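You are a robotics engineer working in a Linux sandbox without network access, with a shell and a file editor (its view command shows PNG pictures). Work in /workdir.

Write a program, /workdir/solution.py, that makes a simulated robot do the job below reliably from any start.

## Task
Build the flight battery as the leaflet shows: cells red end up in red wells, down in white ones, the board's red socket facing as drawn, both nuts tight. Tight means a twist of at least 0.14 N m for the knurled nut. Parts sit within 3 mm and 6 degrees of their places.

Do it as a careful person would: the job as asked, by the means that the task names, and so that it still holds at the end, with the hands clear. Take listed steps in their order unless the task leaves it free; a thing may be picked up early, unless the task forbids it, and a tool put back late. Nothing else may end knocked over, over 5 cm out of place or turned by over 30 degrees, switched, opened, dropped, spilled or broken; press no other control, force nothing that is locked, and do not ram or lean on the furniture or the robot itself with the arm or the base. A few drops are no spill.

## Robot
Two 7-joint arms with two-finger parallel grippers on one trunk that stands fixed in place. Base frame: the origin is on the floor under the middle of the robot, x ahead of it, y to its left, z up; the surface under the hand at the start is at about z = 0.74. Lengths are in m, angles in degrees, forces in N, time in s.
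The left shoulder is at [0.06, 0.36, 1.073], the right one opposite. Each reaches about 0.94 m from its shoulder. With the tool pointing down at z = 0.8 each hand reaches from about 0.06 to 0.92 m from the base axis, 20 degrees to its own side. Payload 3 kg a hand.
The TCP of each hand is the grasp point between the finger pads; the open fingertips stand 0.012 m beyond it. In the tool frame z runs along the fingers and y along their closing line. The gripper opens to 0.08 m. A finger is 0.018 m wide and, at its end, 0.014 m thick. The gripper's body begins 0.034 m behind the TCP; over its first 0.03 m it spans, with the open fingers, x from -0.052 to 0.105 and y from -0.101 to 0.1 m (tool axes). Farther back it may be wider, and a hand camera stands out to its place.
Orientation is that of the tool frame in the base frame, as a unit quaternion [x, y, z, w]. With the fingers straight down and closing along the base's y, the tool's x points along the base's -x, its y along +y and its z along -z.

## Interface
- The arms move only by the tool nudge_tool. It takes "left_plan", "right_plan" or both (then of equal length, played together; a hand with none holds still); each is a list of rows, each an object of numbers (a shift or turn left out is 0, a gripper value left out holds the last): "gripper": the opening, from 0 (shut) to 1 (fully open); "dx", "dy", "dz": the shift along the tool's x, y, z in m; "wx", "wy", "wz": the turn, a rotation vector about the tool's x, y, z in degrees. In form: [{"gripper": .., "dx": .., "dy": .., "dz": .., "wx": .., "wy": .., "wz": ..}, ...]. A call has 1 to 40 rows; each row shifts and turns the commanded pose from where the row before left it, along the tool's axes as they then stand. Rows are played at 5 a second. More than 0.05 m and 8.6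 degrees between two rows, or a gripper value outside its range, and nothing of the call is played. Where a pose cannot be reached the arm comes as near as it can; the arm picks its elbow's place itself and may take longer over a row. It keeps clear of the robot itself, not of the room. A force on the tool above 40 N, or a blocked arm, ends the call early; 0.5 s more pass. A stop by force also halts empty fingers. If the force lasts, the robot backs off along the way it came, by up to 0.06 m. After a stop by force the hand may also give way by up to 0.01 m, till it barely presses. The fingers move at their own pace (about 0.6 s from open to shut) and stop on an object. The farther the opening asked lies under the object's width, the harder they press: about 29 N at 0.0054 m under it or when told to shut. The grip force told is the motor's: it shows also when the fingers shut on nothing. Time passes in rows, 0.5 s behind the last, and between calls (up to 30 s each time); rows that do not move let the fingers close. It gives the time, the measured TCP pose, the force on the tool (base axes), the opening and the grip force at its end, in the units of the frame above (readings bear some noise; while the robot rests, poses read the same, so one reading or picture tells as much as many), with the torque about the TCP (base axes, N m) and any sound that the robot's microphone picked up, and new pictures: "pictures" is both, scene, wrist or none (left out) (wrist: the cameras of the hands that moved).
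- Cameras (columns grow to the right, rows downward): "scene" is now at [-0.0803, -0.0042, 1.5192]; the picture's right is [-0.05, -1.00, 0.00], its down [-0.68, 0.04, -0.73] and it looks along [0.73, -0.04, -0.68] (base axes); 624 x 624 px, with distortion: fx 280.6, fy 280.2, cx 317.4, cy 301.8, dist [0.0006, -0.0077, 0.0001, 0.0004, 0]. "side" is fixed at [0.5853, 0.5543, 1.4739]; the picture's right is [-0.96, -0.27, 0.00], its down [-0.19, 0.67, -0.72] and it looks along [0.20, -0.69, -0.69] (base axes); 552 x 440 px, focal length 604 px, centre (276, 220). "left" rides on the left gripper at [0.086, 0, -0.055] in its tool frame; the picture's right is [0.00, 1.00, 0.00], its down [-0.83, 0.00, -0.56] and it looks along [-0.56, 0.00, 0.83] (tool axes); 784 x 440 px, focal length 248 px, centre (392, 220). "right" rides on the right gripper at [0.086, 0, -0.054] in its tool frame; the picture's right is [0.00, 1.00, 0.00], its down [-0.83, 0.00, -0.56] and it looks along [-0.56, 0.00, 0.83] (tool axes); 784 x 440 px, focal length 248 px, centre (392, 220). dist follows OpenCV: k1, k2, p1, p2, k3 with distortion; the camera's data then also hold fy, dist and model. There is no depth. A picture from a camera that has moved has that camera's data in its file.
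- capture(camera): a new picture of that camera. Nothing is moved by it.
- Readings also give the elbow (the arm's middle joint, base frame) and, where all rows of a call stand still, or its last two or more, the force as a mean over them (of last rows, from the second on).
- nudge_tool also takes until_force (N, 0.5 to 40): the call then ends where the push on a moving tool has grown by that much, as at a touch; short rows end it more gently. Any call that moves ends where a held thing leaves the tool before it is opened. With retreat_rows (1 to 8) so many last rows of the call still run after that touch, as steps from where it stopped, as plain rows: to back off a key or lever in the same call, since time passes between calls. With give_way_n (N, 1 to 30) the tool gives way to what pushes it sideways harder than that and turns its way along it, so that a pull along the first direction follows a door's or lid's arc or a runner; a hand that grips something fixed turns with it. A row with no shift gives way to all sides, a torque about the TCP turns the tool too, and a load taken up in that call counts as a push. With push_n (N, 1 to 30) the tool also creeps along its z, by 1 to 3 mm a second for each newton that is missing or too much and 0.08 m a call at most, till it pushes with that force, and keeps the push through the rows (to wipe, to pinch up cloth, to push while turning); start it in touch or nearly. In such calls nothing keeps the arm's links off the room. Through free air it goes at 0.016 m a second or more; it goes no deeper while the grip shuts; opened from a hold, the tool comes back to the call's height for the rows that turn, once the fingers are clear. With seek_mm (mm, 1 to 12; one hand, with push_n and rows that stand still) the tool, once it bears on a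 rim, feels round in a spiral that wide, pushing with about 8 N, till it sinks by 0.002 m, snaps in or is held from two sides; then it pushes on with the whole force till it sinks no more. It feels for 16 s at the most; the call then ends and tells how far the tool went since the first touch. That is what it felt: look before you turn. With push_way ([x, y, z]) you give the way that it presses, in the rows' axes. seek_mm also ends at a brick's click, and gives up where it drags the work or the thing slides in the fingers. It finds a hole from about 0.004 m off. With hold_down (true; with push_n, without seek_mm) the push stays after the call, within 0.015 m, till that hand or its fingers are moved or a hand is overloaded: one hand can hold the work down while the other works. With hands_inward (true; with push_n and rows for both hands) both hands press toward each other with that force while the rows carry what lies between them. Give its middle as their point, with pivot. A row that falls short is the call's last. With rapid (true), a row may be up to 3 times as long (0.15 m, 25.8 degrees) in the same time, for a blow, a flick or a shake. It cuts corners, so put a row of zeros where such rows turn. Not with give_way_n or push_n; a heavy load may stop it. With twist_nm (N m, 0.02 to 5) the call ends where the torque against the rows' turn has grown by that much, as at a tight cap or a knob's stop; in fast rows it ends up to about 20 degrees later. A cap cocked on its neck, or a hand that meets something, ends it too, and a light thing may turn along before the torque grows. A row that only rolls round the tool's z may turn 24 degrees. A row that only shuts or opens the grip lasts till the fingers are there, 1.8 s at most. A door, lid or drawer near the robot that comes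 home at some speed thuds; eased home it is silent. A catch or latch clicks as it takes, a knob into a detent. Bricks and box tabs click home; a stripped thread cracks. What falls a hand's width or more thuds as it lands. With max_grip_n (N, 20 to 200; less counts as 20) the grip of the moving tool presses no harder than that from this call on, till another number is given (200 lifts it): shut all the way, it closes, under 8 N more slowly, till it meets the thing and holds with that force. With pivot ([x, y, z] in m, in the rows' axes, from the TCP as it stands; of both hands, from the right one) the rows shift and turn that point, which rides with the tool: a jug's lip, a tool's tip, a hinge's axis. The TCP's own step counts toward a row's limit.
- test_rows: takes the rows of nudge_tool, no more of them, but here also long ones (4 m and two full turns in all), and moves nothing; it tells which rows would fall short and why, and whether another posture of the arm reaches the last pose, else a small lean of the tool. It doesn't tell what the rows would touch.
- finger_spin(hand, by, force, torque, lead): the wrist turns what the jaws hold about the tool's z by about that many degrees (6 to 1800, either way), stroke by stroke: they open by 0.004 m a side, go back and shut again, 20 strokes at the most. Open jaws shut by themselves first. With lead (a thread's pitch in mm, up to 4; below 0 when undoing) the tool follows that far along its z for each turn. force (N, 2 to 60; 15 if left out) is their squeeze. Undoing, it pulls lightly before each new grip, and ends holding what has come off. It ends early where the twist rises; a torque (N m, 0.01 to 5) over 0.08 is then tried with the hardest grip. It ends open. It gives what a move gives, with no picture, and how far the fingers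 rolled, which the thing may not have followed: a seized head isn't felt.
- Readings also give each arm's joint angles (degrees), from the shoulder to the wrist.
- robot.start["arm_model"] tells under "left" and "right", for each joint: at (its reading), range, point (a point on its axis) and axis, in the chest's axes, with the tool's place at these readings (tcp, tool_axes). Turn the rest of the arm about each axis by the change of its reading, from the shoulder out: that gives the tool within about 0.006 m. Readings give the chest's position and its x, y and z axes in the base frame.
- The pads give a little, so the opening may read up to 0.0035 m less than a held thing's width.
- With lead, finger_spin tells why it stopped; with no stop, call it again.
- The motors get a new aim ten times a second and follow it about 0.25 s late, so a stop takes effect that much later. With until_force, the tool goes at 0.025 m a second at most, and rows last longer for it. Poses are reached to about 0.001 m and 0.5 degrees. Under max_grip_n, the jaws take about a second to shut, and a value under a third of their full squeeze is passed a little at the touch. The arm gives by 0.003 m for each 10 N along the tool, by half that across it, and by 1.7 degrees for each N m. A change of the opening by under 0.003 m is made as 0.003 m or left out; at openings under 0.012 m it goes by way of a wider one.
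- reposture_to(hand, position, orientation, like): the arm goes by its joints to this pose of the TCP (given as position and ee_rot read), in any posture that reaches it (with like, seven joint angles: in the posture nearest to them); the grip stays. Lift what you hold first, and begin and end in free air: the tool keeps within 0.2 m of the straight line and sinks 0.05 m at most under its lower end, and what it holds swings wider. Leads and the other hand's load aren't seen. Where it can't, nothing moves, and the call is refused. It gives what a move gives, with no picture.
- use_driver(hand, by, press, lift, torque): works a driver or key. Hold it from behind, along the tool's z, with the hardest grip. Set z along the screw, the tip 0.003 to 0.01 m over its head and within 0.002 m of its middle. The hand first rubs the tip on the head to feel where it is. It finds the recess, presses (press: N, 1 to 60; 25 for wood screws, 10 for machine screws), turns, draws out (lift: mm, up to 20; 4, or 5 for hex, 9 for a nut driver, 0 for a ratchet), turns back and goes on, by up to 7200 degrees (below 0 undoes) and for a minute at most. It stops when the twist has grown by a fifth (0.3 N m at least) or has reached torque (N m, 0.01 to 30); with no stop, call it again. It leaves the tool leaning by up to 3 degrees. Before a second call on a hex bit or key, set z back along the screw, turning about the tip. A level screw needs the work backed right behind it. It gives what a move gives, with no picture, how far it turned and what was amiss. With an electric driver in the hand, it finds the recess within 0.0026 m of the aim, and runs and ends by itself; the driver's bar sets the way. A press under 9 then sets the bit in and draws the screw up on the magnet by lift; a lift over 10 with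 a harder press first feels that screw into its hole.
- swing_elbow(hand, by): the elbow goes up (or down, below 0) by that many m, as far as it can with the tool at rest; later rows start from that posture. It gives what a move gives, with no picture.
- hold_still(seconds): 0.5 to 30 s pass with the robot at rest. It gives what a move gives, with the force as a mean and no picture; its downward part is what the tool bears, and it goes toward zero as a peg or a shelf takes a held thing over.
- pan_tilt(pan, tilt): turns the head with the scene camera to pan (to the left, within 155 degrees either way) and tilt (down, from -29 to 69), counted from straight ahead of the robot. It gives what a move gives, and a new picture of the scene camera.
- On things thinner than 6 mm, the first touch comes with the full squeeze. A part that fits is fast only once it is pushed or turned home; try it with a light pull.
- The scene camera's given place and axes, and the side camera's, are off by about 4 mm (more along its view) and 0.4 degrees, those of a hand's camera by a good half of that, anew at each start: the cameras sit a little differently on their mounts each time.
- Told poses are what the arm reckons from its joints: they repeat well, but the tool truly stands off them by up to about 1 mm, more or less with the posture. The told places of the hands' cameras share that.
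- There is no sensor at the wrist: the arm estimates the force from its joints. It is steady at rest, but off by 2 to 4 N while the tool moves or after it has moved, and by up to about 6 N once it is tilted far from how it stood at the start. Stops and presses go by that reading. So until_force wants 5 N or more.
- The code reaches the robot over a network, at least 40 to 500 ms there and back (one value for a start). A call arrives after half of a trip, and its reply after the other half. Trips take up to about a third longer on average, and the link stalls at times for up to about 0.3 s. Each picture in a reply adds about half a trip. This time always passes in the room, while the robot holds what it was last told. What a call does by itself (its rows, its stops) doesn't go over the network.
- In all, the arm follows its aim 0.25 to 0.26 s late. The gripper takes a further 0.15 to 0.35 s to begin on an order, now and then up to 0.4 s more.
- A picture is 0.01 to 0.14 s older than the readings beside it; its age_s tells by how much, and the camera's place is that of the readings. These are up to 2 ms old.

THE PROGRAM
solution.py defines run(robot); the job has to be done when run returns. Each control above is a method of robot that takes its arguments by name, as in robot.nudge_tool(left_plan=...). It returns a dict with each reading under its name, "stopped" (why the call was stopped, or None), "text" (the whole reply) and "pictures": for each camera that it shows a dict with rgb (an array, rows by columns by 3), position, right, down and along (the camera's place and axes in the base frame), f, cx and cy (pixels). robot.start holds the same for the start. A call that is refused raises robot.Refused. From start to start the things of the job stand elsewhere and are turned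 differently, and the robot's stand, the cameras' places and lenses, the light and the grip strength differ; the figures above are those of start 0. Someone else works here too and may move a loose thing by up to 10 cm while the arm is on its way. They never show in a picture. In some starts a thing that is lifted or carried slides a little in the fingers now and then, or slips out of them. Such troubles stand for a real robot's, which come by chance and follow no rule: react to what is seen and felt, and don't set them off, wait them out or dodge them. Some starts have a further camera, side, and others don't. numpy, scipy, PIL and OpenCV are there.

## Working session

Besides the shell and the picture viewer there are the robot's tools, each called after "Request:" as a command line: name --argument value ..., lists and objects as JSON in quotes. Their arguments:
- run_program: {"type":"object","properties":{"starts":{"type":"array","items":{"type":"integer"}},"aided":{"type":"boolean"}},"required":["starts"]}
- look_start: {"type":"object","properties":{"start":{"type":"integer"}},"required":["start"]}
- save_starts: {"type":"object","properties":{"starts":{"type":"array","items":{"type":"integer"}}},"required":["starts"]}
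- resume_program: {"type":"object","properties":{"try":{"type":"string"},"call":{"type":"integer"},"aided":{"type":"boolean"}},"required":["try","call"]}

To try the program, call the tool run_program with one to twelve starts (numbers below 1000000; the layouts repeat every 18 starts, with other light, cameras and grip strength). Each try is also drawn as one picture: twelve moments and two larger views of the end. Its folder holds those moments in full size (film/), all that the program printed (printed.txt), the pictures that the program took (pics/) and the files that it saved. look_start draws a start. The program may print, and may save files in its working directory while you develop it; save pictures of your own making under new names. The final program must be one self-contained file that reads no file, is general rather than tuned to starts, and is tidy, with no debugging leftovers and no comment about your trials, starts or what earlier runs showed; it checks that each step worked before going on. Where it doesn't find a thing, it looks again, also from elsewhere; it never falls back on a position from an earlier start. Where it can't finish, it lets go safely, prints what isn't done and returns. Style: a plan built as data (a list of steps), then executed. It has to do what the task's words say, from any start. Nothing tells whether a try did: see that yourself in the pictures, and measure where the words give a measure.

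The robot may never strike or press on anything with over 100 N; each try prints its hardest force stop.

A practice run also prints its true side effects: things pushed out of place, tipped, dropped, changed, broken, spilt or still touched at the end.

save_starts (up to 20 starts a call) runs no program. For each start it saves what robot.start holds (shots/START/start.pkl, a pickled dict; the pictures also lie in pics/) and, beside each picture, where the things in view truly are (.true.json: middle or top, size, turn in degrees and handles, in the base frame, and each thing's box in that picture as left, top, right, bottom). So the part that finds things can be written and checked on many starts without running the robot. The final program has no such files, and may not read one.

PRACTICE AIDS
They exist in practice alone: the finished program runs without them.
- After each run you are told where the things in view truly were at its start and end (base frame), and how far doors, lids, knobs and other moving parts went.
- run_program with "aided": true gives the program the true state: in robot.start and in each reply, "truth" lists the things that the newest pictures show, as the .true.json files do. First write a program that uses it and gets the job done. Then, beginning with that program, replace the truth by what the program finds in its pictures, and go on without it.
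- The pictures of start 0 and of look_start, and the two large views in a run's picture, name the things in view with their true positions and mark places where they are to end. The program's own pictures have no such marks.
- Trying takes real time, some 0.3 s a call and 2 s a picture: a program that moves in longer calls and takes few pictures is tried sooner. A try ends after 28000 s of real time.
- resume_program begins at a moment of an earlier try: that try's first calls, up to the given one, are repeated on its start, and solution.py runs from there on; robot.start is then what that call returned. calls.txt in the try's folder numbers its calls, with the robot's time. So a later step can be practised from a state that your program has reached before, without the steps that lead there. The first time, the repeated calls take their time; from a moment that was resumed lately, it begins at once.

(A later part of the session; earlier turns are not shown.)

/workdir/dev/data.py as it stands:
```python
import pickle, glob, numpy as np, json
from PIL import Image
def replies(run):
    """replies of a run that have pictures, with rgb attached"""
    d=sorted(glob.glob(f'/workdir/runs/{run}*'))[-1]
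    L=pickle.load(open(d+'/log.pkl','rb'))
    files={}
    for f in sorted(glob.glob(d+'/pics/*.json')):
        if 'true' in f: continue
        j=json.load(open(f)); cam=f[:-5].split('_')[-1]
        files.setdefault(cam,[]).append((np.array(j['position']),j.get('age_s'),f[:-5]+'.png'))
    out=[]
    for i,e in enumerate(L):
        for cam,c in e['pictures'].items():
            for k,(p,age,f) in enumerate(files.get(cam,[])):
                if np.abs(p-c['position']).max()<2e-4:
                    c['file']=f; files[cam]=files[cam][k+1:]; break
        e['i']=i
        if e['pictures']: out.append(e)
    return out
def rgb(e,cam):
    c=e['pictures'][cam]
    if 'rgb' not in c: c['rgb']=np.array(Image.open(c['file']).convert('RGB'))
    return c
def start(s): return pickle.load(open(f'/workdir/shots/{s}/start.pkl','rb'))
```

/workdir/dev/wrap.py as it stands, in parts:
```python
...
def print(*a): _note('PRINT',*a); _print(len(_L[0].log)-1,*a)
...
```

```bash
cd /workdir && cat src/h_plan.py dev/wrap.py dev/build.sh dev/st.py dev/resume.py dev/n.sh; ls dev; ls
```

```text
# -------------------------------------------------------------------- plan

@dataclass(frozen=True)
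class Step:
    name: str
    action: object
    arguments: tuple = ()


def cell_step(x, y):
    way_up = "up" if WELLS[x, y] == "red" else "down"
    place = shift(x * MM, y * MM, (WELL_FLOOR + CELL_END) * MM) @ turn("x", 0 if way_up == "up" else 180)
    return Step(f"cell red end {way_up} in the well at ({x:g}, {y:g})", Job.mount,
                (Seat("cell", place, (0, 180), WELL_TOP - WELL_FLOOR),))


def nut_step(number, stud):
    place = shift(stud * MM, 0, THREAD_START * MM)
    seat = Seat("nut", place, (0, 90, 180, 270), STUD_TOP - THREAD_START, THREAD_START - NUT_SEAT)
    return Step(f"screw nut {number} on", Job.screw_on, (seat,))


PLAN = [
    Step("find the parts", Job.survey),
    Step("set up the base", Job.set_up_base),
    *(cell_step(*well) for colour in ("red", "white") for well in WELLS if WELLS[well] == colour),
    Step("spacer", Job.mount, (Seat("spacer", shift(z=SPACER_SEAT * MM), (0, 180), STUD_TOP - SPACER_SEAT),)),
    Step("board", Job.mount, (Seat("board", shift(z=BOARD_SEAT * MM), (0,), STUD_TOP - BOARD_SEAT),)),
    *(nut_step(number, stud) for number, stud in enumerate(STUDS, 1)),
    *(Step(f"tighten nut {number}", Job.tighten, (stud,)) for number, stud in enumerate(STUDS, 1)),
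    Step("hands clear", Job.stand_clear),
]
ATTEMPTS = 8


def carry_out(job, step):
    """Does a step; after a setback it frees the hands, looks at the table anew and tries again."""
    job.tried = []
    for attempt in range(ATTEMPTS):
        try:
            if attempt:
                job.let_go()
                job.survey()
            step.action(job, *step.arguments)
            return True
        except (Setback, job.arms.robot.Refused) as trouble:
            print(f"{step.name}: {trouble}")
    return False


def run(robot):
    job = Job(robot)
    for number, step in enumerate(PLAN):
        if not carry_out(job, step):
            with contextlib.suppress(Setback, robot.Refused):
                job.let_go()
            print("Not done:", "; ".join(step.name for step in PLAN[number:]))
            return
    print("The flight battery is built.")


# ---- dev wrapper
import pickle as _pk, time as _time, traceback as _tb, base64 as _b64, zlib as _zl
np.set_printoptions(suppress=True,precision=1,linewidth=200)
_notes=[]
def _show(T): return '%s y%.1f t%s'%(T[:3,3]*1000,heading(T[:3,0]),np.degrees(T[:2,2]))
class _Logger:
    def __init__(s,robot):
        s._r=robot; s.start=robot.start; s.Refused=robot.Refused; s.log=[]; s._keep('start',{},robot.start); s.hook=None
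    def _keep(s,name,k,rep):
        e={a:b for a,b in rep.items() if a not in('pictures','arm_model')}
        e['pictures']={c:{a:b for a,b in p.items() if a!='rgb'} for c,p in rep.get('pictures',{}).items()}
        e['call']=name; e['args']=k; s.log.append(e)
        extra=[l for l in rep.get('text','').split('\n') if l and not l.startswith(('left_','right_','t:','chest','head','right joints','left joints','pictures','stopped in row'))]
        if extra and name!='start': _note('   text',' / '.join(extra)[:300])
    def __getattr__(s,name):
        f=getattr(s._r,name)
        def g(**k):
            if s.hook: s.hook(name,k)
            rep=f(**k); s._keep(name,k,rep); return rep
        return g
_L=[None]
def _note(*a): _notes.append('%4d '%(len(_L[0].log)-1 if _L[0] else 0)+' '.join(map(str,a)))
_NAME={'base':'pack base','spacer':'cell spacer','board':'contact board','nut':'knurled nut','cell':'flight cell'}
def _truth(job,name,P):
    T=[t for t in job.arms.reply.get('truth',[]) if t['name']==_NAME[name]]
    if not T: return ''
    t=min(T,key=lambda t:np.linalg.norm(np.array(t['centre'])-P[:3,3]))
    return 'ERR %s foot %.1f yaw %s tilt %s'%((P[:2,3]-t['centre'][:2])*1000,(P[2,3]-t['foot_top_z'][0])*1000-(32.5 if name=='cell' else 0),t['yaw'],t['tilt'])
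_SEATS=[s.arguments[0] for s in PLAN if s.arguments and isinstance(s.arguments[0],Seat)]
def _ri(p): return RESTS.index(p.rest) if p.rest in RESTS else 0
def _dump(j,full=True):
    b=j.bench; D=lambda p:p and (_ri(p),p.pose.copy(),p.quality,p.askew,p is b.pack)
    d=dict(i=len(_L[0].log)-1,parts=[D(p) for p in b.parts],held={h:D(p) for h,p in j.held.items()},built=[_SEATS.index(s) for s in b.built],
           mounts=dict(j.arms.mounts),balances=dict(j.arms.balances),sleeves=b.sleeves,mapped=b.mapped)
    if full: d.update(heights=b.heights,top=b.top)
    return d
def _load(j,d):
    b=j.bench
    def P(t):
        if not t: return None
        p=Part(RESTS[t[0]],t[1].copy(),t[2],t[3])
        if t[4]: b.pack=p
        return p
    b.parts=[P(t) for t in d['parts']]; j.held={h:P(t) for h,t in d['held'].items()}
    for k in d['built']: b.fill(_SEATS[k])
    j.depths={}; j.arms.mounts=dict(d['mounts']); j.arms.balances=dict(d['balances']); j.arms.calibrated=set(HANDS)
    b.sleeves=d['sleeves']; b.mapped=d['mapped']
    if 'heights' in d: b.heights=d['heights']; b.top=d['top']
_states=[]; _jobs=[]; _fits=[]
_fit0=fit
def fit(*a,**k):
    r=_fit0(*a,**k); _fits.append(r); return r
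def _wrap(name,after):
    f=getattr(Job,name)
    def g(self,*a,**k):
        _fits.clear(); before=None; res='raised'
        if name in('locate','measure','seated'):
            part=a[0] if name=='locate' else self.held[a[0]] if name=='measure' else self.bench.pack; before=part.pose.copy()
            d=_dump(self,False); d.update(kind=name,hand=a[1] if name=='locate' else a[0],part=self.bench.parts.index(part) if part in self.bench.parts else None,seat=_SEATS.index(a[1]) if name=='seated' else None); _states.append(d)
        try: res=f(self,*a,**k); return res
        finally:
            try: after(self,before,res,*a,**k)
            except Exception as e: _note('note failed',name,repr(e))
    setattr(Job,name,g)
def _q(b=None):
    if not _fits: return 'q-'
    b=b or max(_fits,key=lambda f:f.quality); return 'q%.2f n%d/%d'%(b.quality,b.count,len(_fits))
_wrap('locate',lambda j,b,r,part,hand:_note('  locate',part.name,_q(),'ASKEW'*part.askew,_show(part.pose),'moved',(part.pose-b)[:3,3]*1000,_truth(j,part.name,part.pose)))
_wrap('measure',lambda j,b,r,hand:_note('  measure',hand[0],j.held[hand].name,_q(),j.held[hand].pose[:3,3]*1000,'moved',(j.held[hand].pose-b)[:3,3]*1000,rotation_between(b,j.held[hand].pose),'z %.1f'%((j.arms.tool(hand)@j.held[hand].pose)[2,3]*1000),_truth(j,j.held[hand].name,j.arms.tool(hand)@j.held[hand].pose)))
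_wrap('seated',lambda j,b,r,hand,seat:_note('  seated',seat.name,r,_q(_sf(seat)),(_sf(seat).pose-j.bench.pack.pose@seat.place)[:3,3]*1000))
def _sf(seat): return max(_fits[-3 if seat.thread else -1:],key=lambda f:f.quality)
_wrap('pick',lambda j,b,r,g:_note(' pick',g.hand,g.part.name,_ri(g.part),'yaw',g.yaw,'pitch',g.pitch,'w %.1f'%(j.arms.opening(g.hand)*1000),'N',j.arms.reply[g.hand+'_grasp_force']))
_wrap('survey',lambda j,b,r:_note(' survey missing',j.bench.missing(),' '.join('%s%d%s(%.0f %.0f %.0f %.2f)'%(p.name[:2],_ri(p),'~'*p.askew,*p.pose[:3,3]*1000,p.quality) for p in j.bench.parts)))
def _mv(j,b,r,hand,*way,**k):
    if 'until_force' in k: _note('   guarded',hand[0],'stop' if j.arms.reply['stopped'] else 'free','off',(j.arms.tool(hand)-way[-1])[:3,3]*1000,'F',j.arms.reply[hand+'_contact_force'])
_wrap('move',_mv)
_DROP=dict(p=0,rng=None,left=None,most=4,names=('cell','nut','spacer','board','base'),rows=(3,16))
_take=Job.take
def _tk(j,hand,part,tool):
    _take(j,hand,part,tool); D=_DROP
    if D['rng'] is None: D['rng']=np.random.default_rng(int(abs(j.arms.robot.start['left_position'][0]*1e5)+abs(j.arms.robot.start['t']*10))+D.get('seed',0))
    p=D['p'].get(part.name,0) if isinstance(D['p'],dict) else D['p']
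    D['left']=int(D['rng'].integers(*D['rows'])) if D['most']>0 and D['rng'].random()<p else None; D['hand']=hand
Job.take=_tk
_play=Arms.play
def _pl(a,plans,look=False,**o):
    D=_DROP; h=D.get('hand')
    if D['left'] is not None and list(plans)==[h]:
        rows=plans[h]
        if any('gripper' in r for r in rows): D['left']=None
        elif len(rows)>D['left']:
            k=D['left']; D['left']=None; D['most']-=1; w=a.opening(h)
            _play(a,{h:rows[:k]+[jaws(min(w+0.006,0.08)),STILL,STILL,jaws(0)]}); _note('DROP at',a.tool(h)[:3,3]*1000)
            a.reply['stopped']='the thing has left the tool'; return True
        else: D['left']-=len(rows)
    return _play(a,plans,look,**o)
Arms.play=_pl
_carry=carry_out
def carry_out(job,step):
    _note('STEP',step.name,'t',job.arms.reply['t'],'real %.0f'%(_time.time()-_t0))
    _jobs.append(dict(_dump(job),step=PLAN.index(step)))
    return _carry(job,step)
_print=print
def print(*a): _note('PRINT',*a); _print(len(_L[0].log)-1,*a)
_run=run
def run(robot):
    global _t0
    _t0=_time.time(); _L[0]=_Logger(robot)
    try: _run(_L[0])
    except Exception: _print(_tb.format_exc()[-900:])
    finally:
        _pk.dump(_L[0].log,open('log.pkl','wb')); _pk.dump(_states,open('states.pkl','wb')); open('jobs.pkl','wb').write(_zl.compress(_pk.dumps(_jobs))); open('notes.txt','w').write('\n'.join(_notes)+'\n')
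#!/bin/sh
cd /workdir
if [ "$1" = final ]; then cat src/[a-z]_*.py > solution.py; else cat src/[a-z]_*.py dev/wrap.py > solution.py; fi
python3 -c "import solution"
"""rebuild the job at a logged state"""
from lib import *
import zlib
SEATS=[s.arguments[0] for s in PLAN if s.arguments and isinstance(s.arguments[0],Seat)]
_cache={}
def rundir(run): return sorted(glob.glob(f'/workdir/runs/{run}') or glob.glob(f'/workdir/runs/{run}*'))[-1]
def data(run):
    if run not in _cache:
        d=rundir(run); name=d.split('/')[-1]
        _cache[run]=({e['i']:e for e in replies(name)},pickle.load(open(d+'/states.pkl','rb')),pickle.loads(zlib.decompress(open(d+'/jobs.pkl','rb').read())))
    return _cache[run]
def load(j,d):
    b=j.bench
    def P(t):
        if not t: return None
        p=Part(RESTS[t[0]],t[1].copy(),t[2],t[3])
        if t[4]: b.pack=p
        return p
    b.parts=[P(t) for t in d['parts']]; j.held={h:P(t) for h,t in d['held'].items()}; b.built=[]
    for k in d['built']: b.fill(SEATS[k])
    j.arms.mounts=dict(d['mounts']); j.arms.balances=dict(d['balances']); j.arms.calibrated=set(HANDS)
    b.sleeves=d['sleeves']; b.mapped=d['mapped']
    if 'heights' in d: b.heights=d['heights']; b.top=d['top']
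def job_at(run,i,d=None):
    R,S,J=data(run); j=Job(FakeRobot(R[0]))
    full=[x for x in J if x['i']<=i][-1]; load(j,full)
    if d: load(j,d)
    if i in R:
        for h in HANDS:
            if h in R[i]['pictures']: rgb(R[i],h)
        j.arms.reply=R[i]
    return j
def state(run,i,kind=None):
    d=[s for s in data(run)[1] if s['i']==i and kind in(None,s['kind'])][0]
    return job_at(run,i,d),d
def views_at(run,j,calls):
    R=data(run)[0]; V=[]
    for i in calls:
        if i in R:
            j.arms.reply=R[i]
            for h in HANDS:
                if h in R[i]['pictures']: rgb(R[i],h); V.append(j.arms.view(h))
    return V
def ri(p): return RESTS.index(p.rest) if p.rest in RESTS else 0
def listing(b): return ' '.join('%s%d%s(%.0f %.0f %.0f y%.0f %.2f)'%(p.name[:2],ri(p),'~'*p.askew,*p.pose[:3,3]*1000,heading(p.pose[:3,0]),p.quality) for p in b.parts)
"""resume.py RUN CALL exp.py : builds solution.py that loads the job's state at that call and runs experiment(job)"""
import sys,glob,pickle,zlib,base64
run,call,exp=sys.argv[1],int(sys.argv[2]),sys.argv[3]
d=sorted(glob.glob(f'/workdir/runs/{run}'))[-1]
J=pickle.loads(zlib.decompress(open(d+'/jobs.pkl','rb').read())); S=pickle.load(open(d+'/states.pkl','rb'))
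full=dict([x for x in J if x['i']<=call][-1]); later=[s for s in S if full['i']<s['i']<=call]
if later: full.update(later[-1])
print('state of call',full['i'],'step',full['step'])
src=''.join(open(f).read() for f in sorted(glob.glob('/workdir/src/[a-z]_*.py')))+open('wrap.py').read()
src+='\n_STATE=_pk.loads(_zl.decompress(_b64.b64decode(%r)))\n'%base64.b64encode(zlib.compress(pickle.dumps(full)))
src+='''
def _run(robot):
    job=Job.__new__(Job); job.arms=Arms.__new__(Arms); job.arms.robot=robot; job.arms.reply=robot.start
    job.bench=Bench(); job.tried=[]; _load(job,_STATE); _jobs.append(dict(_dump(job),step=_STATE['step']))
    experiment(job)
def steps(job,*numbers):
    for n in numbers:
        if not carry_out(job,PLAN[n]): print('FAILED',PLAN[n].name); return False
    return True
'''+open(exp).read()
open('/workdir/solution.py','w').write(src)
#!/bin/sh
awk -v a=$2 -v b=$3 '$1>=a && $1<=b' /workdir/runs/$1/notes.txt | grep -v "guarded . free" | cut -c1-${4:-180}
allstarts.py
base0.py
base1.py
build.sh
cal.py
collect.py
data.py
e1.py
e2.py
explore1.py
fcal.py
lib.py
logger.py
mont.py
n.sh
resume.py
src_v1
st.py
survey_exp.py
t1.py
t10.py
t11.py
t12.py
t13.py
t14.py
t15.py
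t2.py
t20.py
t21.py
t22.py
t23.py
t24.py
t25.py
t26.py
t27.py
t28.py
t29.py
t3.py
t30.py
t31.py
t32.py
t33.py
t34.py
t35.py
t36.py
t4.py
t5.py
t6.py
t7.py
t8.py
t9.py
vt.py
wrap.py
dev
pics
runs
shots
solution.py
src
start0
view
```

```bash
cd /workdir && cat dev/lib.py; ls runs | tail -40; cat dev/t35.py; du -sh runs; df -h . | tail -1; nproc
```

```text
import sys, glob
sys.path.insert(0,'/workdir/dev')
from data import *
import types
_src=''.join(open(f).read() for f in sorted(glob.glob('/workdir/src/[a-z]_*.py')))
open('/tmp/sol_all.py','w').write(_src)
sys.path.insert(0,'/tmp')
from sol_all import *
np.set_printoptions(suppress=True,precision=2,linewidth=200)
def tool_of(e,h): return pose(e[h+'_position'],Rotation.from_quat(e[h+'_ee_rot']).as_matrix())
def cam_of(c): return pose(c['position'],np.column_stack([c['right'],c['down'],c['along']]))
def wb(im):
    m=np.median(im[40:280,150:630].reshape(-1,3),0); return (m.mean()/m).astype(np.float32)
def overlay(view,solids,frame,others=(),k=5,pad=12,edges_of=visible_edges):
    E=edges_of(view,solids,frame,others); uv=view.project(apply(frame,E[0]))
    n,off,ok=match_edges(view,frame,E,2)
    lo=np.maximum(np.floor(uv.min(0)-pad),0).astype(int); hi=np.ceil(uv.max(0)+pad).astype(int)
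    im=cv2.resize(view.rgb[lo[1]:hi[1],lo[0]:hi[0]].clip(0,255).astype(np.uint8),None,fx=k,fy=k,interpolation=cv2.INTER_CUBIC)
    for p,o,g in zip(uv,off,ok):
        q=((p-lo+0.5)*k-0.5); cv2.circle(im,(int(round(q[0])),int(round(q[1]))),1,(0,255,255) if g and abs(o)<1 else (255,0,255),-1)
    return im
def sheet(ims,path='/workdir/view/a.png',W=1800):
    rows=[];cur=[];w=0
    for im in ims:
        if w+im.shape[1]>W and cur: rows.append(cur);cur=[];w=0
        cur.append(im);w+=im.shape[1]
    rows.append(cur)
    out=[]
    for r in rows:
        H=max(i.shape[0] for i in r); row=np.zeros((H,max(W,sum(i.shape[1] for i in r)),3),np.uint8); x=0
        for i in r: row[:i.shape[0],x:x+i.shape[1]]=i; x+=i.shape[1]
        out.append(row[:,:W])
    Image.fromarray(np.vstack(out)).save(path)
def show(T): return '%s yaw %.2f tilt %s'%(T[:3,3]*1000,heading(T[:3,0]),np.degrees(T[:2,2]))
def start_views(s):
    d=start(s); V=[]
    for h in HANDS:
        c=d['pictures'][h]; T=tool_of(d,h); M=inverse(T)@cam_of(c); bal=wb(c['rgb'])
        M2=true_mount(View(c,T,M,d[h+'_gripper_width'],bal))
        V.append(View(c,T,M2,d[h+'_gripper_width'],bal)); V[-1].D=M2@inverse(M)
    return V
def start_truth(s):
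    out={}
    for f in glob.glob(f'/workdir/shots/{s}/pics/*.true.json'):
        j=json.load(open(f))
        for v in j.values():
            if isinstance(v,list):
                for t in v:
                    if isinstance(t,dict) and 'centre' in t: out[(t['name'],tuple(t['centre']))]=t
    return list(out.values())
class FakeRobot:
    def __init__(s,start): s.start=start
def run_dir(start): return sorted(glob.glob(f'/workdir/runs/*_start{start}'))[-1].split('/')[-1]
def survey_views(s,cache={}):
    """calibrated views of the survey run of layout s"""
    R=replies(sorted(glob.glob(f'/workdir/runs/01[67]_start{36+s}'))[-1].split('/')[-1])
    for e in R:
        for h in HANDS:
            if h in e['pictures']: rgb(e,h)
    a=Arms(FakeRobot(R[0])); f=f'/tmp/mounts{s}.pkl'
    try: M=pickle.load(open(f,'rb'))
    except Exception:
        M={}
        for h in HANDS:
            M[h]=[]
            for e in R: a.reply=e; M[h].append(true_mount(a.view(h)))
        pickle.dump(M,open(f,'wb'))
    a.all_mounts=M; a.told=dict(a.mounts)
    for h in HANDS:
        ms=[m for m in M[h] if m is not None]; a.mounts[h]=ms[0]
    V=[]
    for e in R[1:]:
        a.reply=e; V+=[a.view(h) for h in HANDS]
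    return a,V,{(t['name'],tuple(t['centre'])):t for e in R for t in e.get('truth',[])}.values()
017_start49
017_start50
017_start51
017_start52
017_start53
018_start12
019_start1
019_start2
019_start3
019_start4
020_start10
020_start11
020_start13
020_start14
020_start15
020_start16
020_start17
020_start5
020_start6
020_start7
020_start8
020_start9
021_start12
021_start2
022_start12
022_start2
023_start12
024_start2
025_start10
025_start14
025_start15
025_start3
025_start4
025_start54
025_start55
025_start59
025_start60
025_start61
025_start62
025_start9
"""per nut: true turn in the run-down and in each short stroke"""
import pickle,glob,sys,numpy as np
for d in sorted(sum((glob.glob('/workdir/runs/%s*'%a) for a in sys.argv[1:]),[])):
    L=pickle.load(open(d+'/log.pkl','rb'))
    if 'truth' not in L[0]: continue
    def rel(e,c):
        n=min([t for t in e['truth'] if t['name']=='knurled nut'],key=lambda t:np.linalg.norm(np.array(t['centre'])-c)); b=[t for t in e['truth'] if t['name']=='pack base']
        return n['yaw']-(b[0]['yaw'] if b else 0)
    S={'left':[],'right':[]}
    for i,e in enumerate(L):
        for h in S:
            rows=e['args'].get(h+'_plan',[])
            if rows and set(rows[0])=={'wz','dz'} and rows[0]['wz']>0:
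                cmd=sum(r.get('wz',0) for r in rows if r.get('wz',0)>0); c=np.array(e[h+'_position'])
                try: S[h].append((cmd,(rel(L[i-1],c)-rel(e,c)+40)%360-40,'twist_nm' in e['args'],bool(e['stopped'])))
                except Exception: pass
    for h,s in S.items():
        if s: print(d.split('_')[-1],h[0],'long %4.0f/%4.0f'%(sum(t for c,t,_,_ in s if c>100),sum(c for c,t,_,_ in s if c>100)),'total %4.0f'%sum(t for c,t,_,_ in s),' '.join('%.0f%s'%(t,'*' if st else '' if tw else '.') for c,t,tw,st in s if c<100))
1.8G	runs
/dev/vda        252G  3.3G   78G   5% /
2
```

```bash
cd /workdir && grep -v "guarded . free" runs/025*_54/notes.txt 2>/dev/null | cut -c1-190 | head -150 || ls runs
```

```text
(no output)
```

```bash
cd /workdir && grep -v "guarded . free" runs/025_start54/notes.txt | cut -c1-170 | head -130; cd dev; python3 t35.py 025
```

```text
   0 STEP find the parts t 0.0 real 0
   5 STEP set up the base t 16.5 real 18
   7   locate base q0.88 n274/1  [789.7 -38.9 739.7] y132.5 t[-0.  0.] moved [ 0.4  1.1 -0.3] 
  10  pick left base 0 yaw 180 pitch -8 w 4.3 N 41.6
  12    guarded l stop off [ 1.4 -0.1  5.8] F [-0.8, 0.7, -0.1]
  15   locate base q0.93 n297/1  [586.1 120.  739.8] y90.0 t[0. 0.] moved [-0.4  0.1  0. ] ERR [-0.9  0. ] foot -0.2 yaw 90.0 tilt 0
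  15 STEP cell red end up in the well at (-24, -17.5) t 44.2 real 47
  17   locate cell q0.74 n88/1  [694.1 127.1 776.6] y0.0 t[-0.  0.] moved [ 1.9  1.2 -0. ] ERR [-0.9  0.1] foot 0.1 yaw 33.0 tilt 0
  20  pick left cell 1 yaw 345 pitch 0 w 17.5 N 41.5
  21   measure l cell q0.92 n79/1 [ 0.1 -0.3 25.7] moved [-0.2 -0.2  0.2] [-0.8 -0.2 -0. ] z 865.6 ERR [0.  0.1] foot 0.1 yaw -42.0 tilt 0
  21   locate base q0.95 n303/1  [586.6 119.7 740. ] y90.1 t[-0.  0.] moved [ 0.5 -0.3  0.2] ERR [-0.4 -0.3] foot 0.0 yaw 90.0 tilt 0
  23   measure l cell q0.81 n70/1 [ 0.2 -0.3 25.9] moved [ 0.1 -0.   0.2] [-0.   0.4  0. ] z 801.5 ERR [-0.7  0.7] foot -0.0 yaw -42.0 tilt 1
  23   locate base q0.87 n257/1  [586.5 120.2 740.1] y89.9 t[ 0. -0.] moved [-0.2  0.5  0. ] ERR [-0.5  0.2] foot 0.1 yaw 90.0 tilt 0
  24    guarded l stop off [0.  0.4 3.3] F [-0.6, 0.8, 0.5]
  26   locate base q0.88 n343/1  [586.7 120.2 740. ] y90.1 t[ 0. -0.] moved [ 0.2  0.1 -0.1] ERR [-0.3  0.2] foot -0.0 yaw 90.0 tilt 0
  26   seated cell True q0.83 n74/2 [-0.2 -0.3 -0.4]
  26 STEP cell red end up in the well at (24, -17.5) t 72.8 real 81
  28   locate cell q0.70 n83/7  [655.5 110.6 776.6] y-0.0 t[0. 0.] moved [ 0.4  1.7 -0. ] ERR [-1.5  0.6] foot 0.1 yaw -67.0 tilt 0
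  31  pick left cell 1 yaw 315 pitch 0 w 17.5 N 41.3
  32   measure l cell q0.82 n70/1 [ 0.   0.1 24.8] moved [0.  0.  0.1] [-0.3 -0.3 -0. ] z 866.2 ERR [-0.7  0.8] foot 0.7 yaw -112.0 tilt 1
  32   locate base q0.94 n254/1  [586.2 120.1 740. ] y90.1 t[-0. -0.] moved [-0.5 -0.1  0. ] ERR [-0.8  0.1] foot -0.0 yaw 90.0 tilt 0
  34   measure l cell q0.80 n68/6 [ 0.   0.2 24.9] moved [0.  0.  0.1] [0.  0.1 0. ] z 801.1 ERR [-0.9  0.4] foot 0.6 yaw -112.0 tilt 0
  34   locate base q0.88 n175/1  [586.2 120.2 740.1] y89.8 t[ 0. -0.] moved [-0.   0.1  0.1] ERR [-0.8  0.2] foot 0.1 yaw 90.0 tilt 0
  35    guarded l stop off [0.3 0.1 3.4] F [-1.2, 0.8, 0.6]
  37   locate base q0.82 n347/1  [586.1 120.1 740.1] y89.8 t[ 0. -0.] moved [-0.1 -0.1  0. ] ERR [-0.9  0.1] foot 0.1 yaw 90.0 tilt 0
  37   seated cell True q0.83 n73/2 [ 0.2 -0.2  0. ]
  37 STEP cell red end up in the well at (0, 17.5) t 98.2 real 108
  39   locate cell q0.68 n81/1  [711.2  88.7 776.6] y-0.0 t[ 0. -0.] moved [-1.5  1.  -0.1] ERR [-0.8  0.7] foot 0.1 yaw 83.0 tilt 0
  42  pick left cell 1 yaw 240 pitch 0 w 17.5 N 41.0
  43   measure l cell q0.85 n73/1 [-0.2  0.3 25.4] moved [-0.6  0.2  0.2] [-0.9  0.3  0. ] z 866.3 ERR [-0.4 -0. ] foot -0.2 yaw 113.0 tilt 0
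  43   locate base q0.79 n334/1  [586.1 120.  739.9] y90.0 t[ 0. -0.] moved [-0.  -0.2 -0.1] ERR [-0.9 -0. ] foot -0.1 yaw 90.0 tilt 0
  45   measure l cell q0.82 n71/6 [-0.2  0.3 25.4] moved [ 0.  0. -0.] [ 0. -0.  0.] z 801.4 ERR [-0.6  0.1] foot -0.1 yaw 113.0 tilt 1
  45   locate base q0.77 n265/1  [586.6 120.2 739.8] y90.1 t[0. 0.] moved [ 0.5  0.2 -0.2] ERR [-0.4  0.2] foot -0.2 yaw 90.0 tilt 0
  46    guarded l stop off [-0.1 -0.8  3.6] F [-0.8, 0.1, -1.2]
  48   locate base q0.76 n350/1  [586.5 120.2 740. ] y90.0 t[ 0. -0.] moved [-0.1  0.1  0.2] ERR [-0.5  0.2] foot -0.0 yaw 90.0 tilt 0
  48   seated cell True q0.73 n65/2 [-0.1 -0.2 -0.2]
  48 STEP cell red end down in the well at (0, -17.5) t 123.6 real 130
  50   locate cell q0.74 n87/1  [672.2  71.9 776.6] y-0.0 t[ 0. -0.] moved [-2.   0.4 -0.1] ERR [-0.8 -0.1] foot 0.1 yaw -14.0 tilt 180
  53  pick left cell 2 yaw 285 pitch 0 w 17.2 N 40.9
  54   measure l cell q0.73 n64/6 [-0.5 -0.1 26.2] moved [-0.3 -0.1  0.2] [-0.8 -0.2 -0. ] z 865.0 ERR [-0.1  0.4] foot -0.5 yaw -28.0 tilt 180
  54   locate base q0.78 n346/1  [586.4 120.1 739.8] y90.0 t[0. 0.] moved [-0.1 -0.2 -0.2] ERR [-0.6  0.1] foot -0.2 yaw 90.0 tilt 0
  56   measure l cell q0.50 n23/6 [-0.6 -0.2 26.3] moved [-0.1 -0.1  0. ] [-0.1  0.  -0. ] z 801.0 ERR [-0.7  0.3] foot -0.5 yaw -28.0 tilt 179
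  56   locate base q0.76 n272/1  [586.6 120.3 740.2] y90.0 t[ 0. -0.] moved [0.2 0.2 0.4] ERR [-0.4  0.3] foot 0.2 yaw 90.0 tilt 0
  57    guarded l stop off [-0.3 -0.   3.1] F [-1.7, -0.8, -0.3]
  59   locate base q0.73 n364/1  [586.4 120.4 740. ] y90.1 t[ 0. -0.] moved [-0.1  0.1 -0.2] ERR [-0.6  0.4] foot 0.0 yaw 90.0 tilt 0
  59   seated cell True q0.80 n49/2 [ 0.  -0.1  0.1]
  59 STEP cell red end down in the well at (-24, 17.5) t 147.6 real 150
  61   locate cell q0.66 n78/1  [732.8 143.8 776.6] y-0.0 t[-0. -0.] moved [-0.7  0.8 -0.1] ERR [-1.2  0.8] foot 0.1 yaw 133.0 tilt 180
  64  pick left cell 2 yaw 300 pitch 0 w 17.5 N 40.9
  65   measure l cell q0.74 n64/6 [-0.9 -0.1 25.7] moved [-0.5  0.   0.2] [-0.7  0.3  0. ] z 864.7 ERR [-0.9 -0.1] foot 0.2 yaw 103.0 tilt 180
  65   locate base q0.78 n386/1  [586.6 120.1 740. ] y90.1 t[0. 0.] moved [ 0.1 -0.3 -0. ] ERR [-0.4  0.1] foot -0.0 yaw 90.0 tilt 0
  67   measure l cell q0.60 n27/6 [-1.  -0.  25.8] moved [-0.1  0.1  0.1] [-0.1  0.   0. ] z 801.2 ERR [-0.1 -0.3] foot 0.7 yaw 103.0 tilt 179
  67   locate base q0.71 n318/1  [586.6 119.7 739.7] y90.3 t[0. 0.] moved [ 0.1 -0.4 -0.3] ERR [-0.4 -0.3] foot -0.3 yaw 90.0 tilt 0
  68    guarded l stop off [ 0.2 -0.1  3.6] F [-1.4, 0.1, 0.1]
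  70   locate base q0.78 n409/1  [586.6 120.2 740.5] y90.3 t[ 0. -0.] moved [-0.   0.5  0.7] ERR [-0.4  0.2] foot 0.5 yaw 90.0 tilt 0
  70   seated cell True q0.84 n51/2 [0.2 0.  0.1]
  70 STEP cell red end down in the well at (24, 17.5) t 171.9 real 168
  72   locate cell q0.72 n86/1  [749.7 105.1 776.6] y-0.0 t[-0.  0.] moved [-1.9  0.7 -0. ] ERR [-0.3  0.1] foot 0.1 yaw -177.0 tilt 0
  75  pick left cell 1 yaw 300 pitch 0 w 17.5 N 40.9
  76   measure l cell q0.90 n77/6 [-1.4 -0.1 26.1] moved [-1.2 -0.2  1.2] [-0.5  0.6  0. ] z 950.4 ERR [ 0.7 -0.3] foot -20.1 yaw 180.0 tilt 90
  85   measure r cell q0.80 n70/6 [ 0.2 -0.1 25.8] moved [0.3 0.3 0.2] [ 0.4 -0.5  0. ] z 865.5 ERR [-0.1 -0.1] foot 0.0 yaw -152.0 tilt 180
  85   locate base q0.83 n452/1  [587.3 120.3 740. ] y90.3 t[-0.  0.] moved [ 0.7  0.2 -0.5] ERR [0.3 0.3] foot -0.0 yaw 90.0 tilt 0
  87   measure r cell q0.93 n41/1 [ 0.2 -0.1 25.8] moved [-0. -0.  0.] [-0.  -0.1  0. ] z 800.6 ERR [0.2 0.3] foot 0.1 yaw -152.0 tilt 180
  87   locate base q0.77 n364/1  [587.4 120.  740. ] y90.2 t[-0.  0.] moved [ 0.1 -0.3  0. ] ERR [ 0.4 -0. ] foot -0.0 yaw 90.0 tilt 0
  88    guarded r stop off [-0.1  0.2  3.4] F [0.3, 0.4, 0.4]
  90   locate base q0.84 n472/1  [586.9 120.5 740.2] y90.2 t[0. 0.] moved [-0.5  0.5  0.3] ERR [-0.1  0.5] foot 0.2 yaw 90.0 tilt 0
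  90   seated cell True q0.93 n53/2 [ 0.2 -0.   0. ]
  90 STEP spacer t 221.6 real 202
  92   locate spacer q0.96 n297/1  [ 853.9 -243.1  740. ] y112.8 t[ 0. -0.] moved [-1.   1.1  0. ] ERR [-0.1 -0.1] foot -0.0 yaw -67.0 tilt 0
  95  pick right spacer 4 yaw 180 pitch -24 w 57.3 N 41.4
  96   measure r spacer q0.74 n205/6 [ 6.9  0.1 15. ] moved [ 0.2 -0.1 -0. ] [ 0.   0.1 -0.1] z 835.5 ERR [0.1 0.2] foot 0.5 yaw 90.0 tilt 0
  96   locate base q1.00 n69/15  [587.  119.8 740.3] y90.2 t[0. 0.] moved [ 0.2 -0.7  0.1] ERR [ 0.  -0.2] foot 0.3 yaw 90.0 tilt 0
  98   measure r spacer q0.74 n203/6 [ 7.   0.1 15. ] moved [ 0. -0. -0.] [ 0. -0. -0.] z 826.8 ERR [-0.3 -0.3] foot -0.2 yaw 90.0 tilt 0
  98   locate base q0.99 n68/15  [587.3 119.8 740.1] y90.2 t[-0.  0.] moved [ 0.2 -0.  -0.2] ERR [ 0.3 -0.2] foot 0.1 yaw 90.0 tilt 0
  99    guarded r stop off [ 0.5 -0.3  3.1] F [-1.4, 2.1, 0.4]
 101   locate base q0.87 n376/1  [587.3 119.9 740.5] y90.3 t[ 0. -0.] moved [0.  0.  0.4] ERR [ 0.3 -0.1] foot 0.5 yaw 90.0 tilt 0
 101   seated spacer True q0.97 n257/2 [ 0.   0.1 -0. ]
 101 STEP board t 253.9 real 229
 103   locate board q0.91 n278/1  [ 681.8 -192.9  739.8] y-74.6 t[0. 0.] moved [-0.5  0.5 -0.2] ERR [0.8 0.1] foot -0.2 yaw -75.0 tilt 0
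 106  pick right board 5 yaw 90 pitch 0 w 23.0 N 40.1
 107   measure r board q0.78 n154/6 [ 0.8 -0.1 16.5] moved [ 0.5 -0.  -0.3] [ 0.2  0.  -0.1] z 835.1 ERR [ 0.2 -0.2] foot 0.1 yaw 90.0 tilt 0
 107   locate base q0.70 n254/1  [587.1 119.9 739.9] y90.0 t[0. 0.] moved [-0.2  0.  -0.5] ERR [ 0.1 -0.1] foot -0.1 yaw 90.0 tilt 0
 109   measure r board q0.75 n148/6 [ 0.9 -0.1 16.5] moved [ 0.1 -0.  -0. ] [ 0.1 -0.  -0. ] z 825.9 ERR [-0.1 -0.3] foot -0.1 yaw 90.0 tilt 0
 109   locate base q0.75 n264/1  [587.2 119.8 739.6] y90.2 t[ 0. -0.] moved [ 0.1 -0.1 -0.3] ERR [ 0.2 -0.2] foot -0.4 yaw 90.0 tilt 0
 112   locate base q0.72 n361/1  [587.  120.1 739.9] y90.2 t[0. 0.] moved [-0.1  0.3  0.2] ERR [0.  0.1] foot -0.1 yaw 90.0 tilt 0
 112   seated board True q0.84 n172/2 [ 0.  -0.   0.1]
 112 STEP screw nut 1 on t 281.3 real 246
 115   locate nut q0.74 n23/1  [657.8  19.6 740. ] y-0.0 t[ 0. -0.] moved [1.1 0.2 0. ] ERR [-0.2  0.6] foot -0.0 yaw -13.0 tilt 0
 118  pick left nut 6 yaw 270 pitch 0 w 18.7 N 40.9
 119   measure l nut q1.00 n28/1 [-1.4  0.1 14.6] moved [-0.3  0.1 -0.1] [0.1 0.  0. ] z 834.0 ERR [-0.2 -0.1] foot -0.0 yaw -12.0 tilt 0
 119   locate base q0.83 n10/17  [586.7 120.1 740. ] y90.0 t[0. 0.] moved [-0.4 -0.   0.1] ERR [-0.3  0.1] foot -0.0 yaw 90.0 tilt 0
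 121   measure l nut q1.00 n28/1 [-1.4  0.1 14.7] moved [-0.  0.  0.] [0. 0. 0.] z 826.7 ERR [-0.5  0.7] foot -0.3 yaw -11.0 tilt 0
 121   locate base q0.91 n10/17  [586.4 120.1 740. ] y90.4 t[0. 0.] moved [-0.2 -0.  -0. ] ERR [-0.6  0.1] foot -0.0 yaw 90.0 tilt 0
 124   locate base q0.89 n31/17  [587.  120.  739.9] y89.9 t[0. 0.] moved [ 0.6 -0.1 -0.1] ERR [-0.  0.] foot -0.1 yaw 90.0 tilt 0
 124   seated nut True q0.94 n29/20 [ 0.  -0.  -0.1]
 127   locate base q0.71 n309/1  [587.2 119.9 739.9] y90.0 t[ 0. -0.] moved [ 0.2 -0.1  0.1] ERR [ 0.2 -0.1] foot -0.1 yaw 90.0 tilt 0
 132   locate base q0.67 n301/1  [586.7 119.5 740.1] y91.1 t[ 0. -0.] moved [-0.5 -0.4  0.2] ERR [-0.3  0.5] foot 0.1 yaw 91.0 tilt 0
 135   locate base q0.92 n71/17  [597.1 117.  740.1] y78.2 t[0. 0.] moved [10.4 -2.5  0. ] ERR [ 0.1 -0. ] foot 0.1 yaw 79.0 tilt 0
 138   locate base q0.91 n70/17  [596.8 116.2 740. ] y78.1 t[0. 0.] moved [-0.4 -0.8 -0.1] ERR [-0.2  0.2] foot 0.0 yaw 78.0 tilt 0
 141   locate base q0.66 n262/1  [596.9 115.6 740. ] y77.4 t[0. 0.] moved [ 0.1 -0.6 -0. ] ERR [-0.1 -0.4] foot 0.0 yaw 78.0 tilt 0
 144   locate base q0.88 n65/17  [596.4 115.2 740. ] y77.5 t[0. 0.] moved [-0.5 -0.4 -0. ] ERR [0.4 0.2] foot -0.0 yaw 78.0 tilt 0
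 147   locate base q0.67 n265/1  [596.6 115.2 740.1] y77.5 t[0. 0.] moved [0.2 0.  0.1] ERR [-0.4  0.2] foot 0.1 yaw 78.0 tilt 0
 150   locate base q0.66 n264/1  [596.6 115.2 740.3] y77.3 t[-0.  0.] moved [-0.1 -0.1  0.2] ERR [0.6 0.2] foot 0.3 yaw 78.0 tilt 0
 151   locate base q0.68 n273/1  [596.1 114.9 740.3] y77.4 t[-0.  0.] moved [-0.5 -0.3 -0. ] ERR [ 0.1 -0.1] foot 0.3 yaw 78.0 tilt 0
 151   seated nut True q0.87 n27/4 [ 0.5 -0.  -3.2]
 151 STEP screw nut 2 on t 400.1 real 349
 154   locate nut q0.69 n22/1  [ 605.1 -116.2  740. ] y-0.0 t[-0. -0.] moved [-1.3  1.3 -0. ] ERR [-0.9  0.8] foot -0.0 yaw -92.0 tilt 0
 157  pick left nut 6 yaw 270 pitch 0 w 19.1 N 40.2
 158   measure l nut q0.86 n24/1 [-0.5  0.1 14.1] moved [-0.5  0.  -0.1] [0.2 0.  0. ] z 833.8 ERR [0.  0.9] foot -0.2 yaw -104.0 tilt 0
 158   locate base q0.86 n67/17  [595.5 115.4 739.9] y77.6 t[ 0. -0.] moved [-0.6  0.5 -0.4] ERR [-0.5  0.4] foot -0.1 yaw 78.0 tilt 0
 160   measure l nut q0.89 n25/1 [-0.6  0.1 14.1] moved [-0.  0.  0.] [ 0.1  0.  -0. ] z 826.7 ERR [-0.3  0.6] foot -0.3 yaw -105.0 tilt 0
 160   locate base q0.82 n64/17  [595.2 115.3 739.9] y77.3 t[ 0. -0.] moved [-0.3 -0.1  0. ] ERR [-0.8  0.3] foot -0.1 yaw 78.0 tilt 0
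 161    guarded l stop off [0.3 0.5 3.3] F [-2.1, 0.3, -0.3]
 163   locate base q0.86 n67/17  [595.7 115.8 739.9] y78.0 t[ 0. -0.] moved [ 0.5  0.5 -0. ] ERR [-1.3  0.8] foot -0.1 yaw 78.0 tilt 0
 163   seated nut True q0.78 n25/20 [ 0.1 -0.  -0.1]
 165   locate base q0.68 n203/1  [596.  115.  739.7] y77.8 t[0. 0.] moved [ 0.3 -0.8 -0.1] ERR [-1.  0.] foot -0.3 yaw 78.0 tilt 0
 170   locate base q0.67 n195/1  [595.5 115.3 739.5] y78.2 t[0. 0.] moved [-0.5  0.2 -0.2] ERR [-0.5  0.3] foot -0.5 yaw 79.0 tilt 0
 173   locate base q1.00 n6/17  [594.9 115.9 739.4] y78.5 t[0. 0.] moved [-0.6  0.6 -0.1] ERR [-1.1 -0.1] foot -0.6 yaw 79.0 tilt 0
 176   locate base q0.86 n6/17  [594.8 116.4 739.5] y78.9 t[0. 0.] moved [-0.1  0.6  0. ] ERR [-1.2  0.4] foot -0.5 yaw 79.0 tilt 0
 179   locate base q0.67 n193/1  [594.5 116.2 739.8] y78.6 t[0. 0.] moved [-0.3 -0.2  0.3] ERR [-0.5 -0.8] foot -0.2 yaw 79.0 tilt 0
 182   locate base q0.66 n192/1  [593.5 116.1 739.7] y79.6 t[0. 0.] moved [-1.  -0.1 -0.1] ERR [-0.5  0.1] foot -0.3 yaw 80.0 tilt 0
 185   locate base q0.66 n189/1  [593.7 116.4 739.5] y79.6 t[0. 0.] moved [ 0.2  0.2 -0.2] ERR [-0.3  0.4] foot -0.5 yaw 80.0 tilt 0
 188   locate base q0.67 n189/1  [593.  116.  739.9] y79.8 t[0. 0.] moved [-0.7 -0.4  0.4] ERR [-1. -1.] foot -0.1 yaw 80.0 tilt 0
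 189   locate base q0.70 n205/1  [593.4 116.5 739.8] y80.0 t[0. 0.] moved [ 0.4  0.5 -0.1] ERR [-0.6 -0.5] foot -0.2 yaw 80.0 tilt 0
 189   seated nut True q0.81 n25/4 [-0.2 -0.5 -3.4]
 189 STEP tighten nut 1 t 514.8 real 459
 191   locate base q0.70 n57/15  [593.7 116.3 739.7] y79.8 t[0. 0.] moved [ 0.3 -0.2 -0.1] ERR [-0.3 -0.7] foot -0.3 yaw 80.0 tilt 0
 196   locate base q0.73 n305/1  [594.5 117.  740. ] y79.8 t[0. 0.] moved [0.8 0.8 0.3] ERR [-0.5  0. ] foot -0.0 yaw 80.0 tilt 0
 253 STEP tighten nut 2 t 630.4 real 633
 255   locate base q0.63 n296/15  [595.  114.5 739.9] y80.7 t[ 0. -0.] moved [ 0.5 -2.5 -0.1] ERR [ 0.  -1.5] foot -0.1 yaw 80.0 tilt 0
start10 l long 1881/1890 total 1881 
start14 l long 1893/1890 total 2300 65. 64. 62. 64. 66. 46. 29. 4. 2. 2. 1. 1. 1.
start14 r long 1883/1890 total 2156 64. 64. 48. 36. 33. 15. 3. 2. 1. 1. 1. 4. 1. 0.
start15 l long  710/1080 total  710 
start15 r long 2435/2430 total 2435 
start3 l long 1881/1890 total 2163 64. 42. 51. 56. 18. 16. 10. 6. 1. 3. 6. 9. 0.
start3 r long 1891/1890 total 2296 63. 59. 65. 64. 64. 52. 21. 4. 4. 3. 3. 2. 1.
start4 l long 1885/1890 total 2148 65. 63. 43. 35. 28. 12. 5. 3. 2. 3. 2. 1. 1.
start4 r long 1888/1890 total 2309 65. 64. 65. 64. 59. 63. 11. 28. 1. 0. 1. 0. 0.
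start54 l long 1895/1890 total 2044 64. 37. 20. 16. 7. 1. 1. 0. 0. 1. 1. 0. 1.
start54 r long 1883/1890 total 2415 64. 60. 64. 64. 64. 62. 61. 57. 22. 5. 3. 3. 3.
start55 l long 1884/1890 total 2327 59. 64. 65. 64. 64. 60. 19. 8. 3. 2. 1. 2. 1. 2. 1. 2. 2. 1. 1. 1. 1. 2. 1. 1. 1. 1. 1. 1. 1. 0. 2. 1. 1. 1. 0. 0. 0. 1. 0. 1. 1. 1. 1. 1.
start55 r long 1887/1890 total 2141 63. 43. 55. 51. 21. 12. 1. 0. 0. 1. 5. 0. 1. 1.
start59 l long  968/1350 total  968 
start59 r long 2432/2430 total 2432 
start60 l long 1888/1890 total 2168 63. 64. 45. 35. 34. 33. 6. 0. -1. 1. 0. 0. 0.
start60 r long 1887/1890 total 2315 64. 63. 65. 63. 64. 49. 32. 12. 6. 4. 2. 2. 2.
start61 l long 1891/1890 total 2281 65. 63. 64. 63. 63. 43. 21. 2. 2. 1. 2. 1. 0.
start61 r long 1899/1890 total 2156 63. 53. 60. 43. 12. 6. 3. 1. 1. 1. 1. -1. 1. 3. 4. 2. 3. 0. 0. 0. 1.
start62 l long 1888/1890 total 2159 50. 64. 43. 50. 53. 12. 0. 0. 0. 0. -1. 0. 0.
start62 r long 2158/2160 total 2317 63. 61. 19. 10. 2. 2. 1. 0. 0. 1. 0. 0. 0. 0.
start9 l long 1890/1890 total 2311 65. 64. 64. 65. 65. 51. 30. 4. 5. 2. 2. 2. 2.
start9 r long 1897/1890 total 2165 63. 64. 46. 56. 37. -1. 0. 1. 1. 0. -1. 1. 1.
```

```bash
cd /workdir && for d in runs/022* runs/025*; do echo -n "$d: "; awk '/STEP screw nut/{f=1} /STEP tighten/{f=0} f&&/guarded . stop/{printf "%s ", $0}' $d/notes.txt | sed 's/guarded//g; s/F \[[^]]*\]//g; s/  */ /g; s/stop off//g' | cut -c1-200; echo; done; grep -h "PRINT" runs/025*/notes.txt | grep -v built | cut -c1-150 | awk '{$1="";print}' | sort | uniq -c | sort -rn
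```

```text
runs/022_start12:  111 r  [0.3 0.8 3.1] 

runs/022_start2:  147 r  [0.1 0. 3.9] 184 r  [-0.3 1.2 2.5] 

runs/025_start10:  158 l  [0.4 0. 3.4] 195 l  [0.9 0.3 5. ] 197 l  [0.4 0.1 4.9] 199 l  [0.4 1.1 4.5] 201 l  [0.3 0.1 4.8] 203 l  [0.6 1.3 6.3] 205 l  [ 0.8 -0. 6.6] 207 l  [-0.4 0.5 8.8] 209 l  [ 0. -0.7 6.1] 

runs/025_start14:  125 r  [-0.3 0.9 3.1] 182 r  [0.1 0.2 3. ] 

runs/025_start15:  123 r  [0.6 0.3 3.5] 183 l  [-0.1 0.5 3.7] 

runs/025_start3: 
runs/025_start4: 
runs/025_start54:  161 l  [0.3 0.5 3.3] 

runs/025_start55:  161 r  [ 0.2 -0.2 3.2] 

runs/025_start59:  218 l  [ 0. -0.7 3.3] 

runs/025_start60:  139 r  [-0.2 -0.3 3.4] 

runs/025_start61:  161 r  [ 0.1 -0.3 3. ] 

runs/025_start62:  141 r  [-0.3 -0.1 3. ] 197 r  [-0.3 -0.1 3.1] 

runs/025_start9:  139 r  [0.3 0.9 3.5] 178 r  [-0.2 0.1 3.7] 

      7  PRINT screw nut 2 on: no room to set the nut down
      5  PRINT screw nut 2 on: the base has moved
      5  PRINT screw nut 1 on: the nut has not gone down its stud
      3  PRINT screw nut 2 on: the right arm fell short
      3  PRINT screw nut 2 on: the left arm fell short
      3  PRINT screw nut 2 on: the base is not where it was
      3  PRINT Not done: screw nut 2 on; tighten nut 1; tighten nut 2; hands clear
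      2  PRINT screw nut 2 on: the nut slipped out of the right hand
      2  PRINT screw nut 2 on: the fingers missed the nut
      2  PRINT board: the fingers missed the board
      1  PRINT tighten nut 1: the nut doesn't come tight
      1  PRINT set up the base: the base slipped out of the right hand
      1  PRINT set up the base: the base slipped out of the left hand
      1  PRINT screw nut 2 on: the nut has not gone down its stud
      1  PRINT screw nut 2 on: the nut doesn't go home
      1  PRINT screw nut 2 on: no nut can be taken
      1  PRINT cell red end up in the well at (24, -17.5): the left hand can't put the cell in as it holds it
      1  PRINT cell red end up in the well at (-24, -17.5): the cell slipped out of the left hand
      1  PRINT cell red end down in the well at (24, 17.5): the right hand can't put the cell in as it holds it
      1  PRINT cell red end down in the well at (-24, 17.5): the cell slipped out of the left hand
      1  PRINT board: the board slipped out of the right hand
```

```bash
cd /workdir && python3 - <<'E'
import glob,re,numpy as np
for f in sorted(glob.glob('runs/02[25]*/notes.txt')):
    for l in open(f):
        if 'measure' in l and 'moved' in l:
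            m=re.findall(r'moved \[([^]]*)\] \[([^]]*)\]',l)[0]; a=np.array(m[0].split(),float); r=np.array(m[1].split(),float)
            if np.abs(a).max()>1.5 or np.abs(r).max()>2.5: print(f.split('/')[1],l.strip()[:170])
E
```

```text
022_start2 67   measure l cell q0.73 n66/6 [ 2.5  0.1 28. ] moved [-1.6  0.   0.9] [ 0.8 -0.9  0. ] z 864.7 ERR [ 0.2 -1.1] foot -0.8 yaw 71.0 tilt 180
025_start10 85   measure r cell q0.81 n70/1 [-3.   0.2 24.4] moved [-2.5  0.2 -1.2] [-0.2 -0.3  0. ] z 867.7 ERR [1.1 0.5] foot -0.8 yaw -129.0 tilt 179
025_start10 192   measure l nut q0.75 n21/6 [-4.3  0.  14.5] moved [ 1.2  0.1 -1.8] [-0.7  2.2 -0. ] z 835.8 ERR [0.3 0.1] foot 1.8 yaw -73.0 tilt 0
025_start14 111   measure r board q0.65 n130/6 [ 7.5  0.  25.3] moved [2.6 0.1 6.7] [ 2.  -0.2 -0.6] z 826.8 ERR [0.5 0.5] foot 1.8 yaw -71.0 tilt 3
025_start15 109   measure r board q0.92 n184/6 [ 0.5 -0.1 21.5] moved [-0.1  0.   3.5] [ 1.6  0.2 -0.3] z 831.0 ERR [0.2 0.1] foot 1.0 yaw 90.0 tilt 1
025_start3 21   measure r cell q0.94 n82/6 [-2.2  0.  29.9] moved [-1.6  0.   4. ] [-0.4  0.1  0. ] z 860.9 ERR [ 0.1 -0.1] foot 0.4 yaw 65.0 tilt 0
025_start3 86   measure l cell q0.61 n23/6 [13.5 -0.2 25.6] moved [ 1.1  0.1 -0. ] [ 3.7 -0.4 -0. ] z 800.3 ERR [-0.2  0.2] foot -1.2 yaw 97.0 tilt 180
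025_start55 22   measure l cell q0.95 n84/6 [-2.9  0.2 29.8] moved [-2.1  0.1  4.3] [-0.2 -0.2  0. ] z 860.8 ERR [-0.  -0.1] foot 0.3 yaw -121.0 tilt 1
025_start9 125   measure r board q0.77 n151/6 [-1.3  0.1 21.7] moved [0.3 0.1 4.2] [0.7 0.2 0.2] z 829.4 ERR [-0.4  1. ] foot 1.4 yaw -90.0 tilt 1
```

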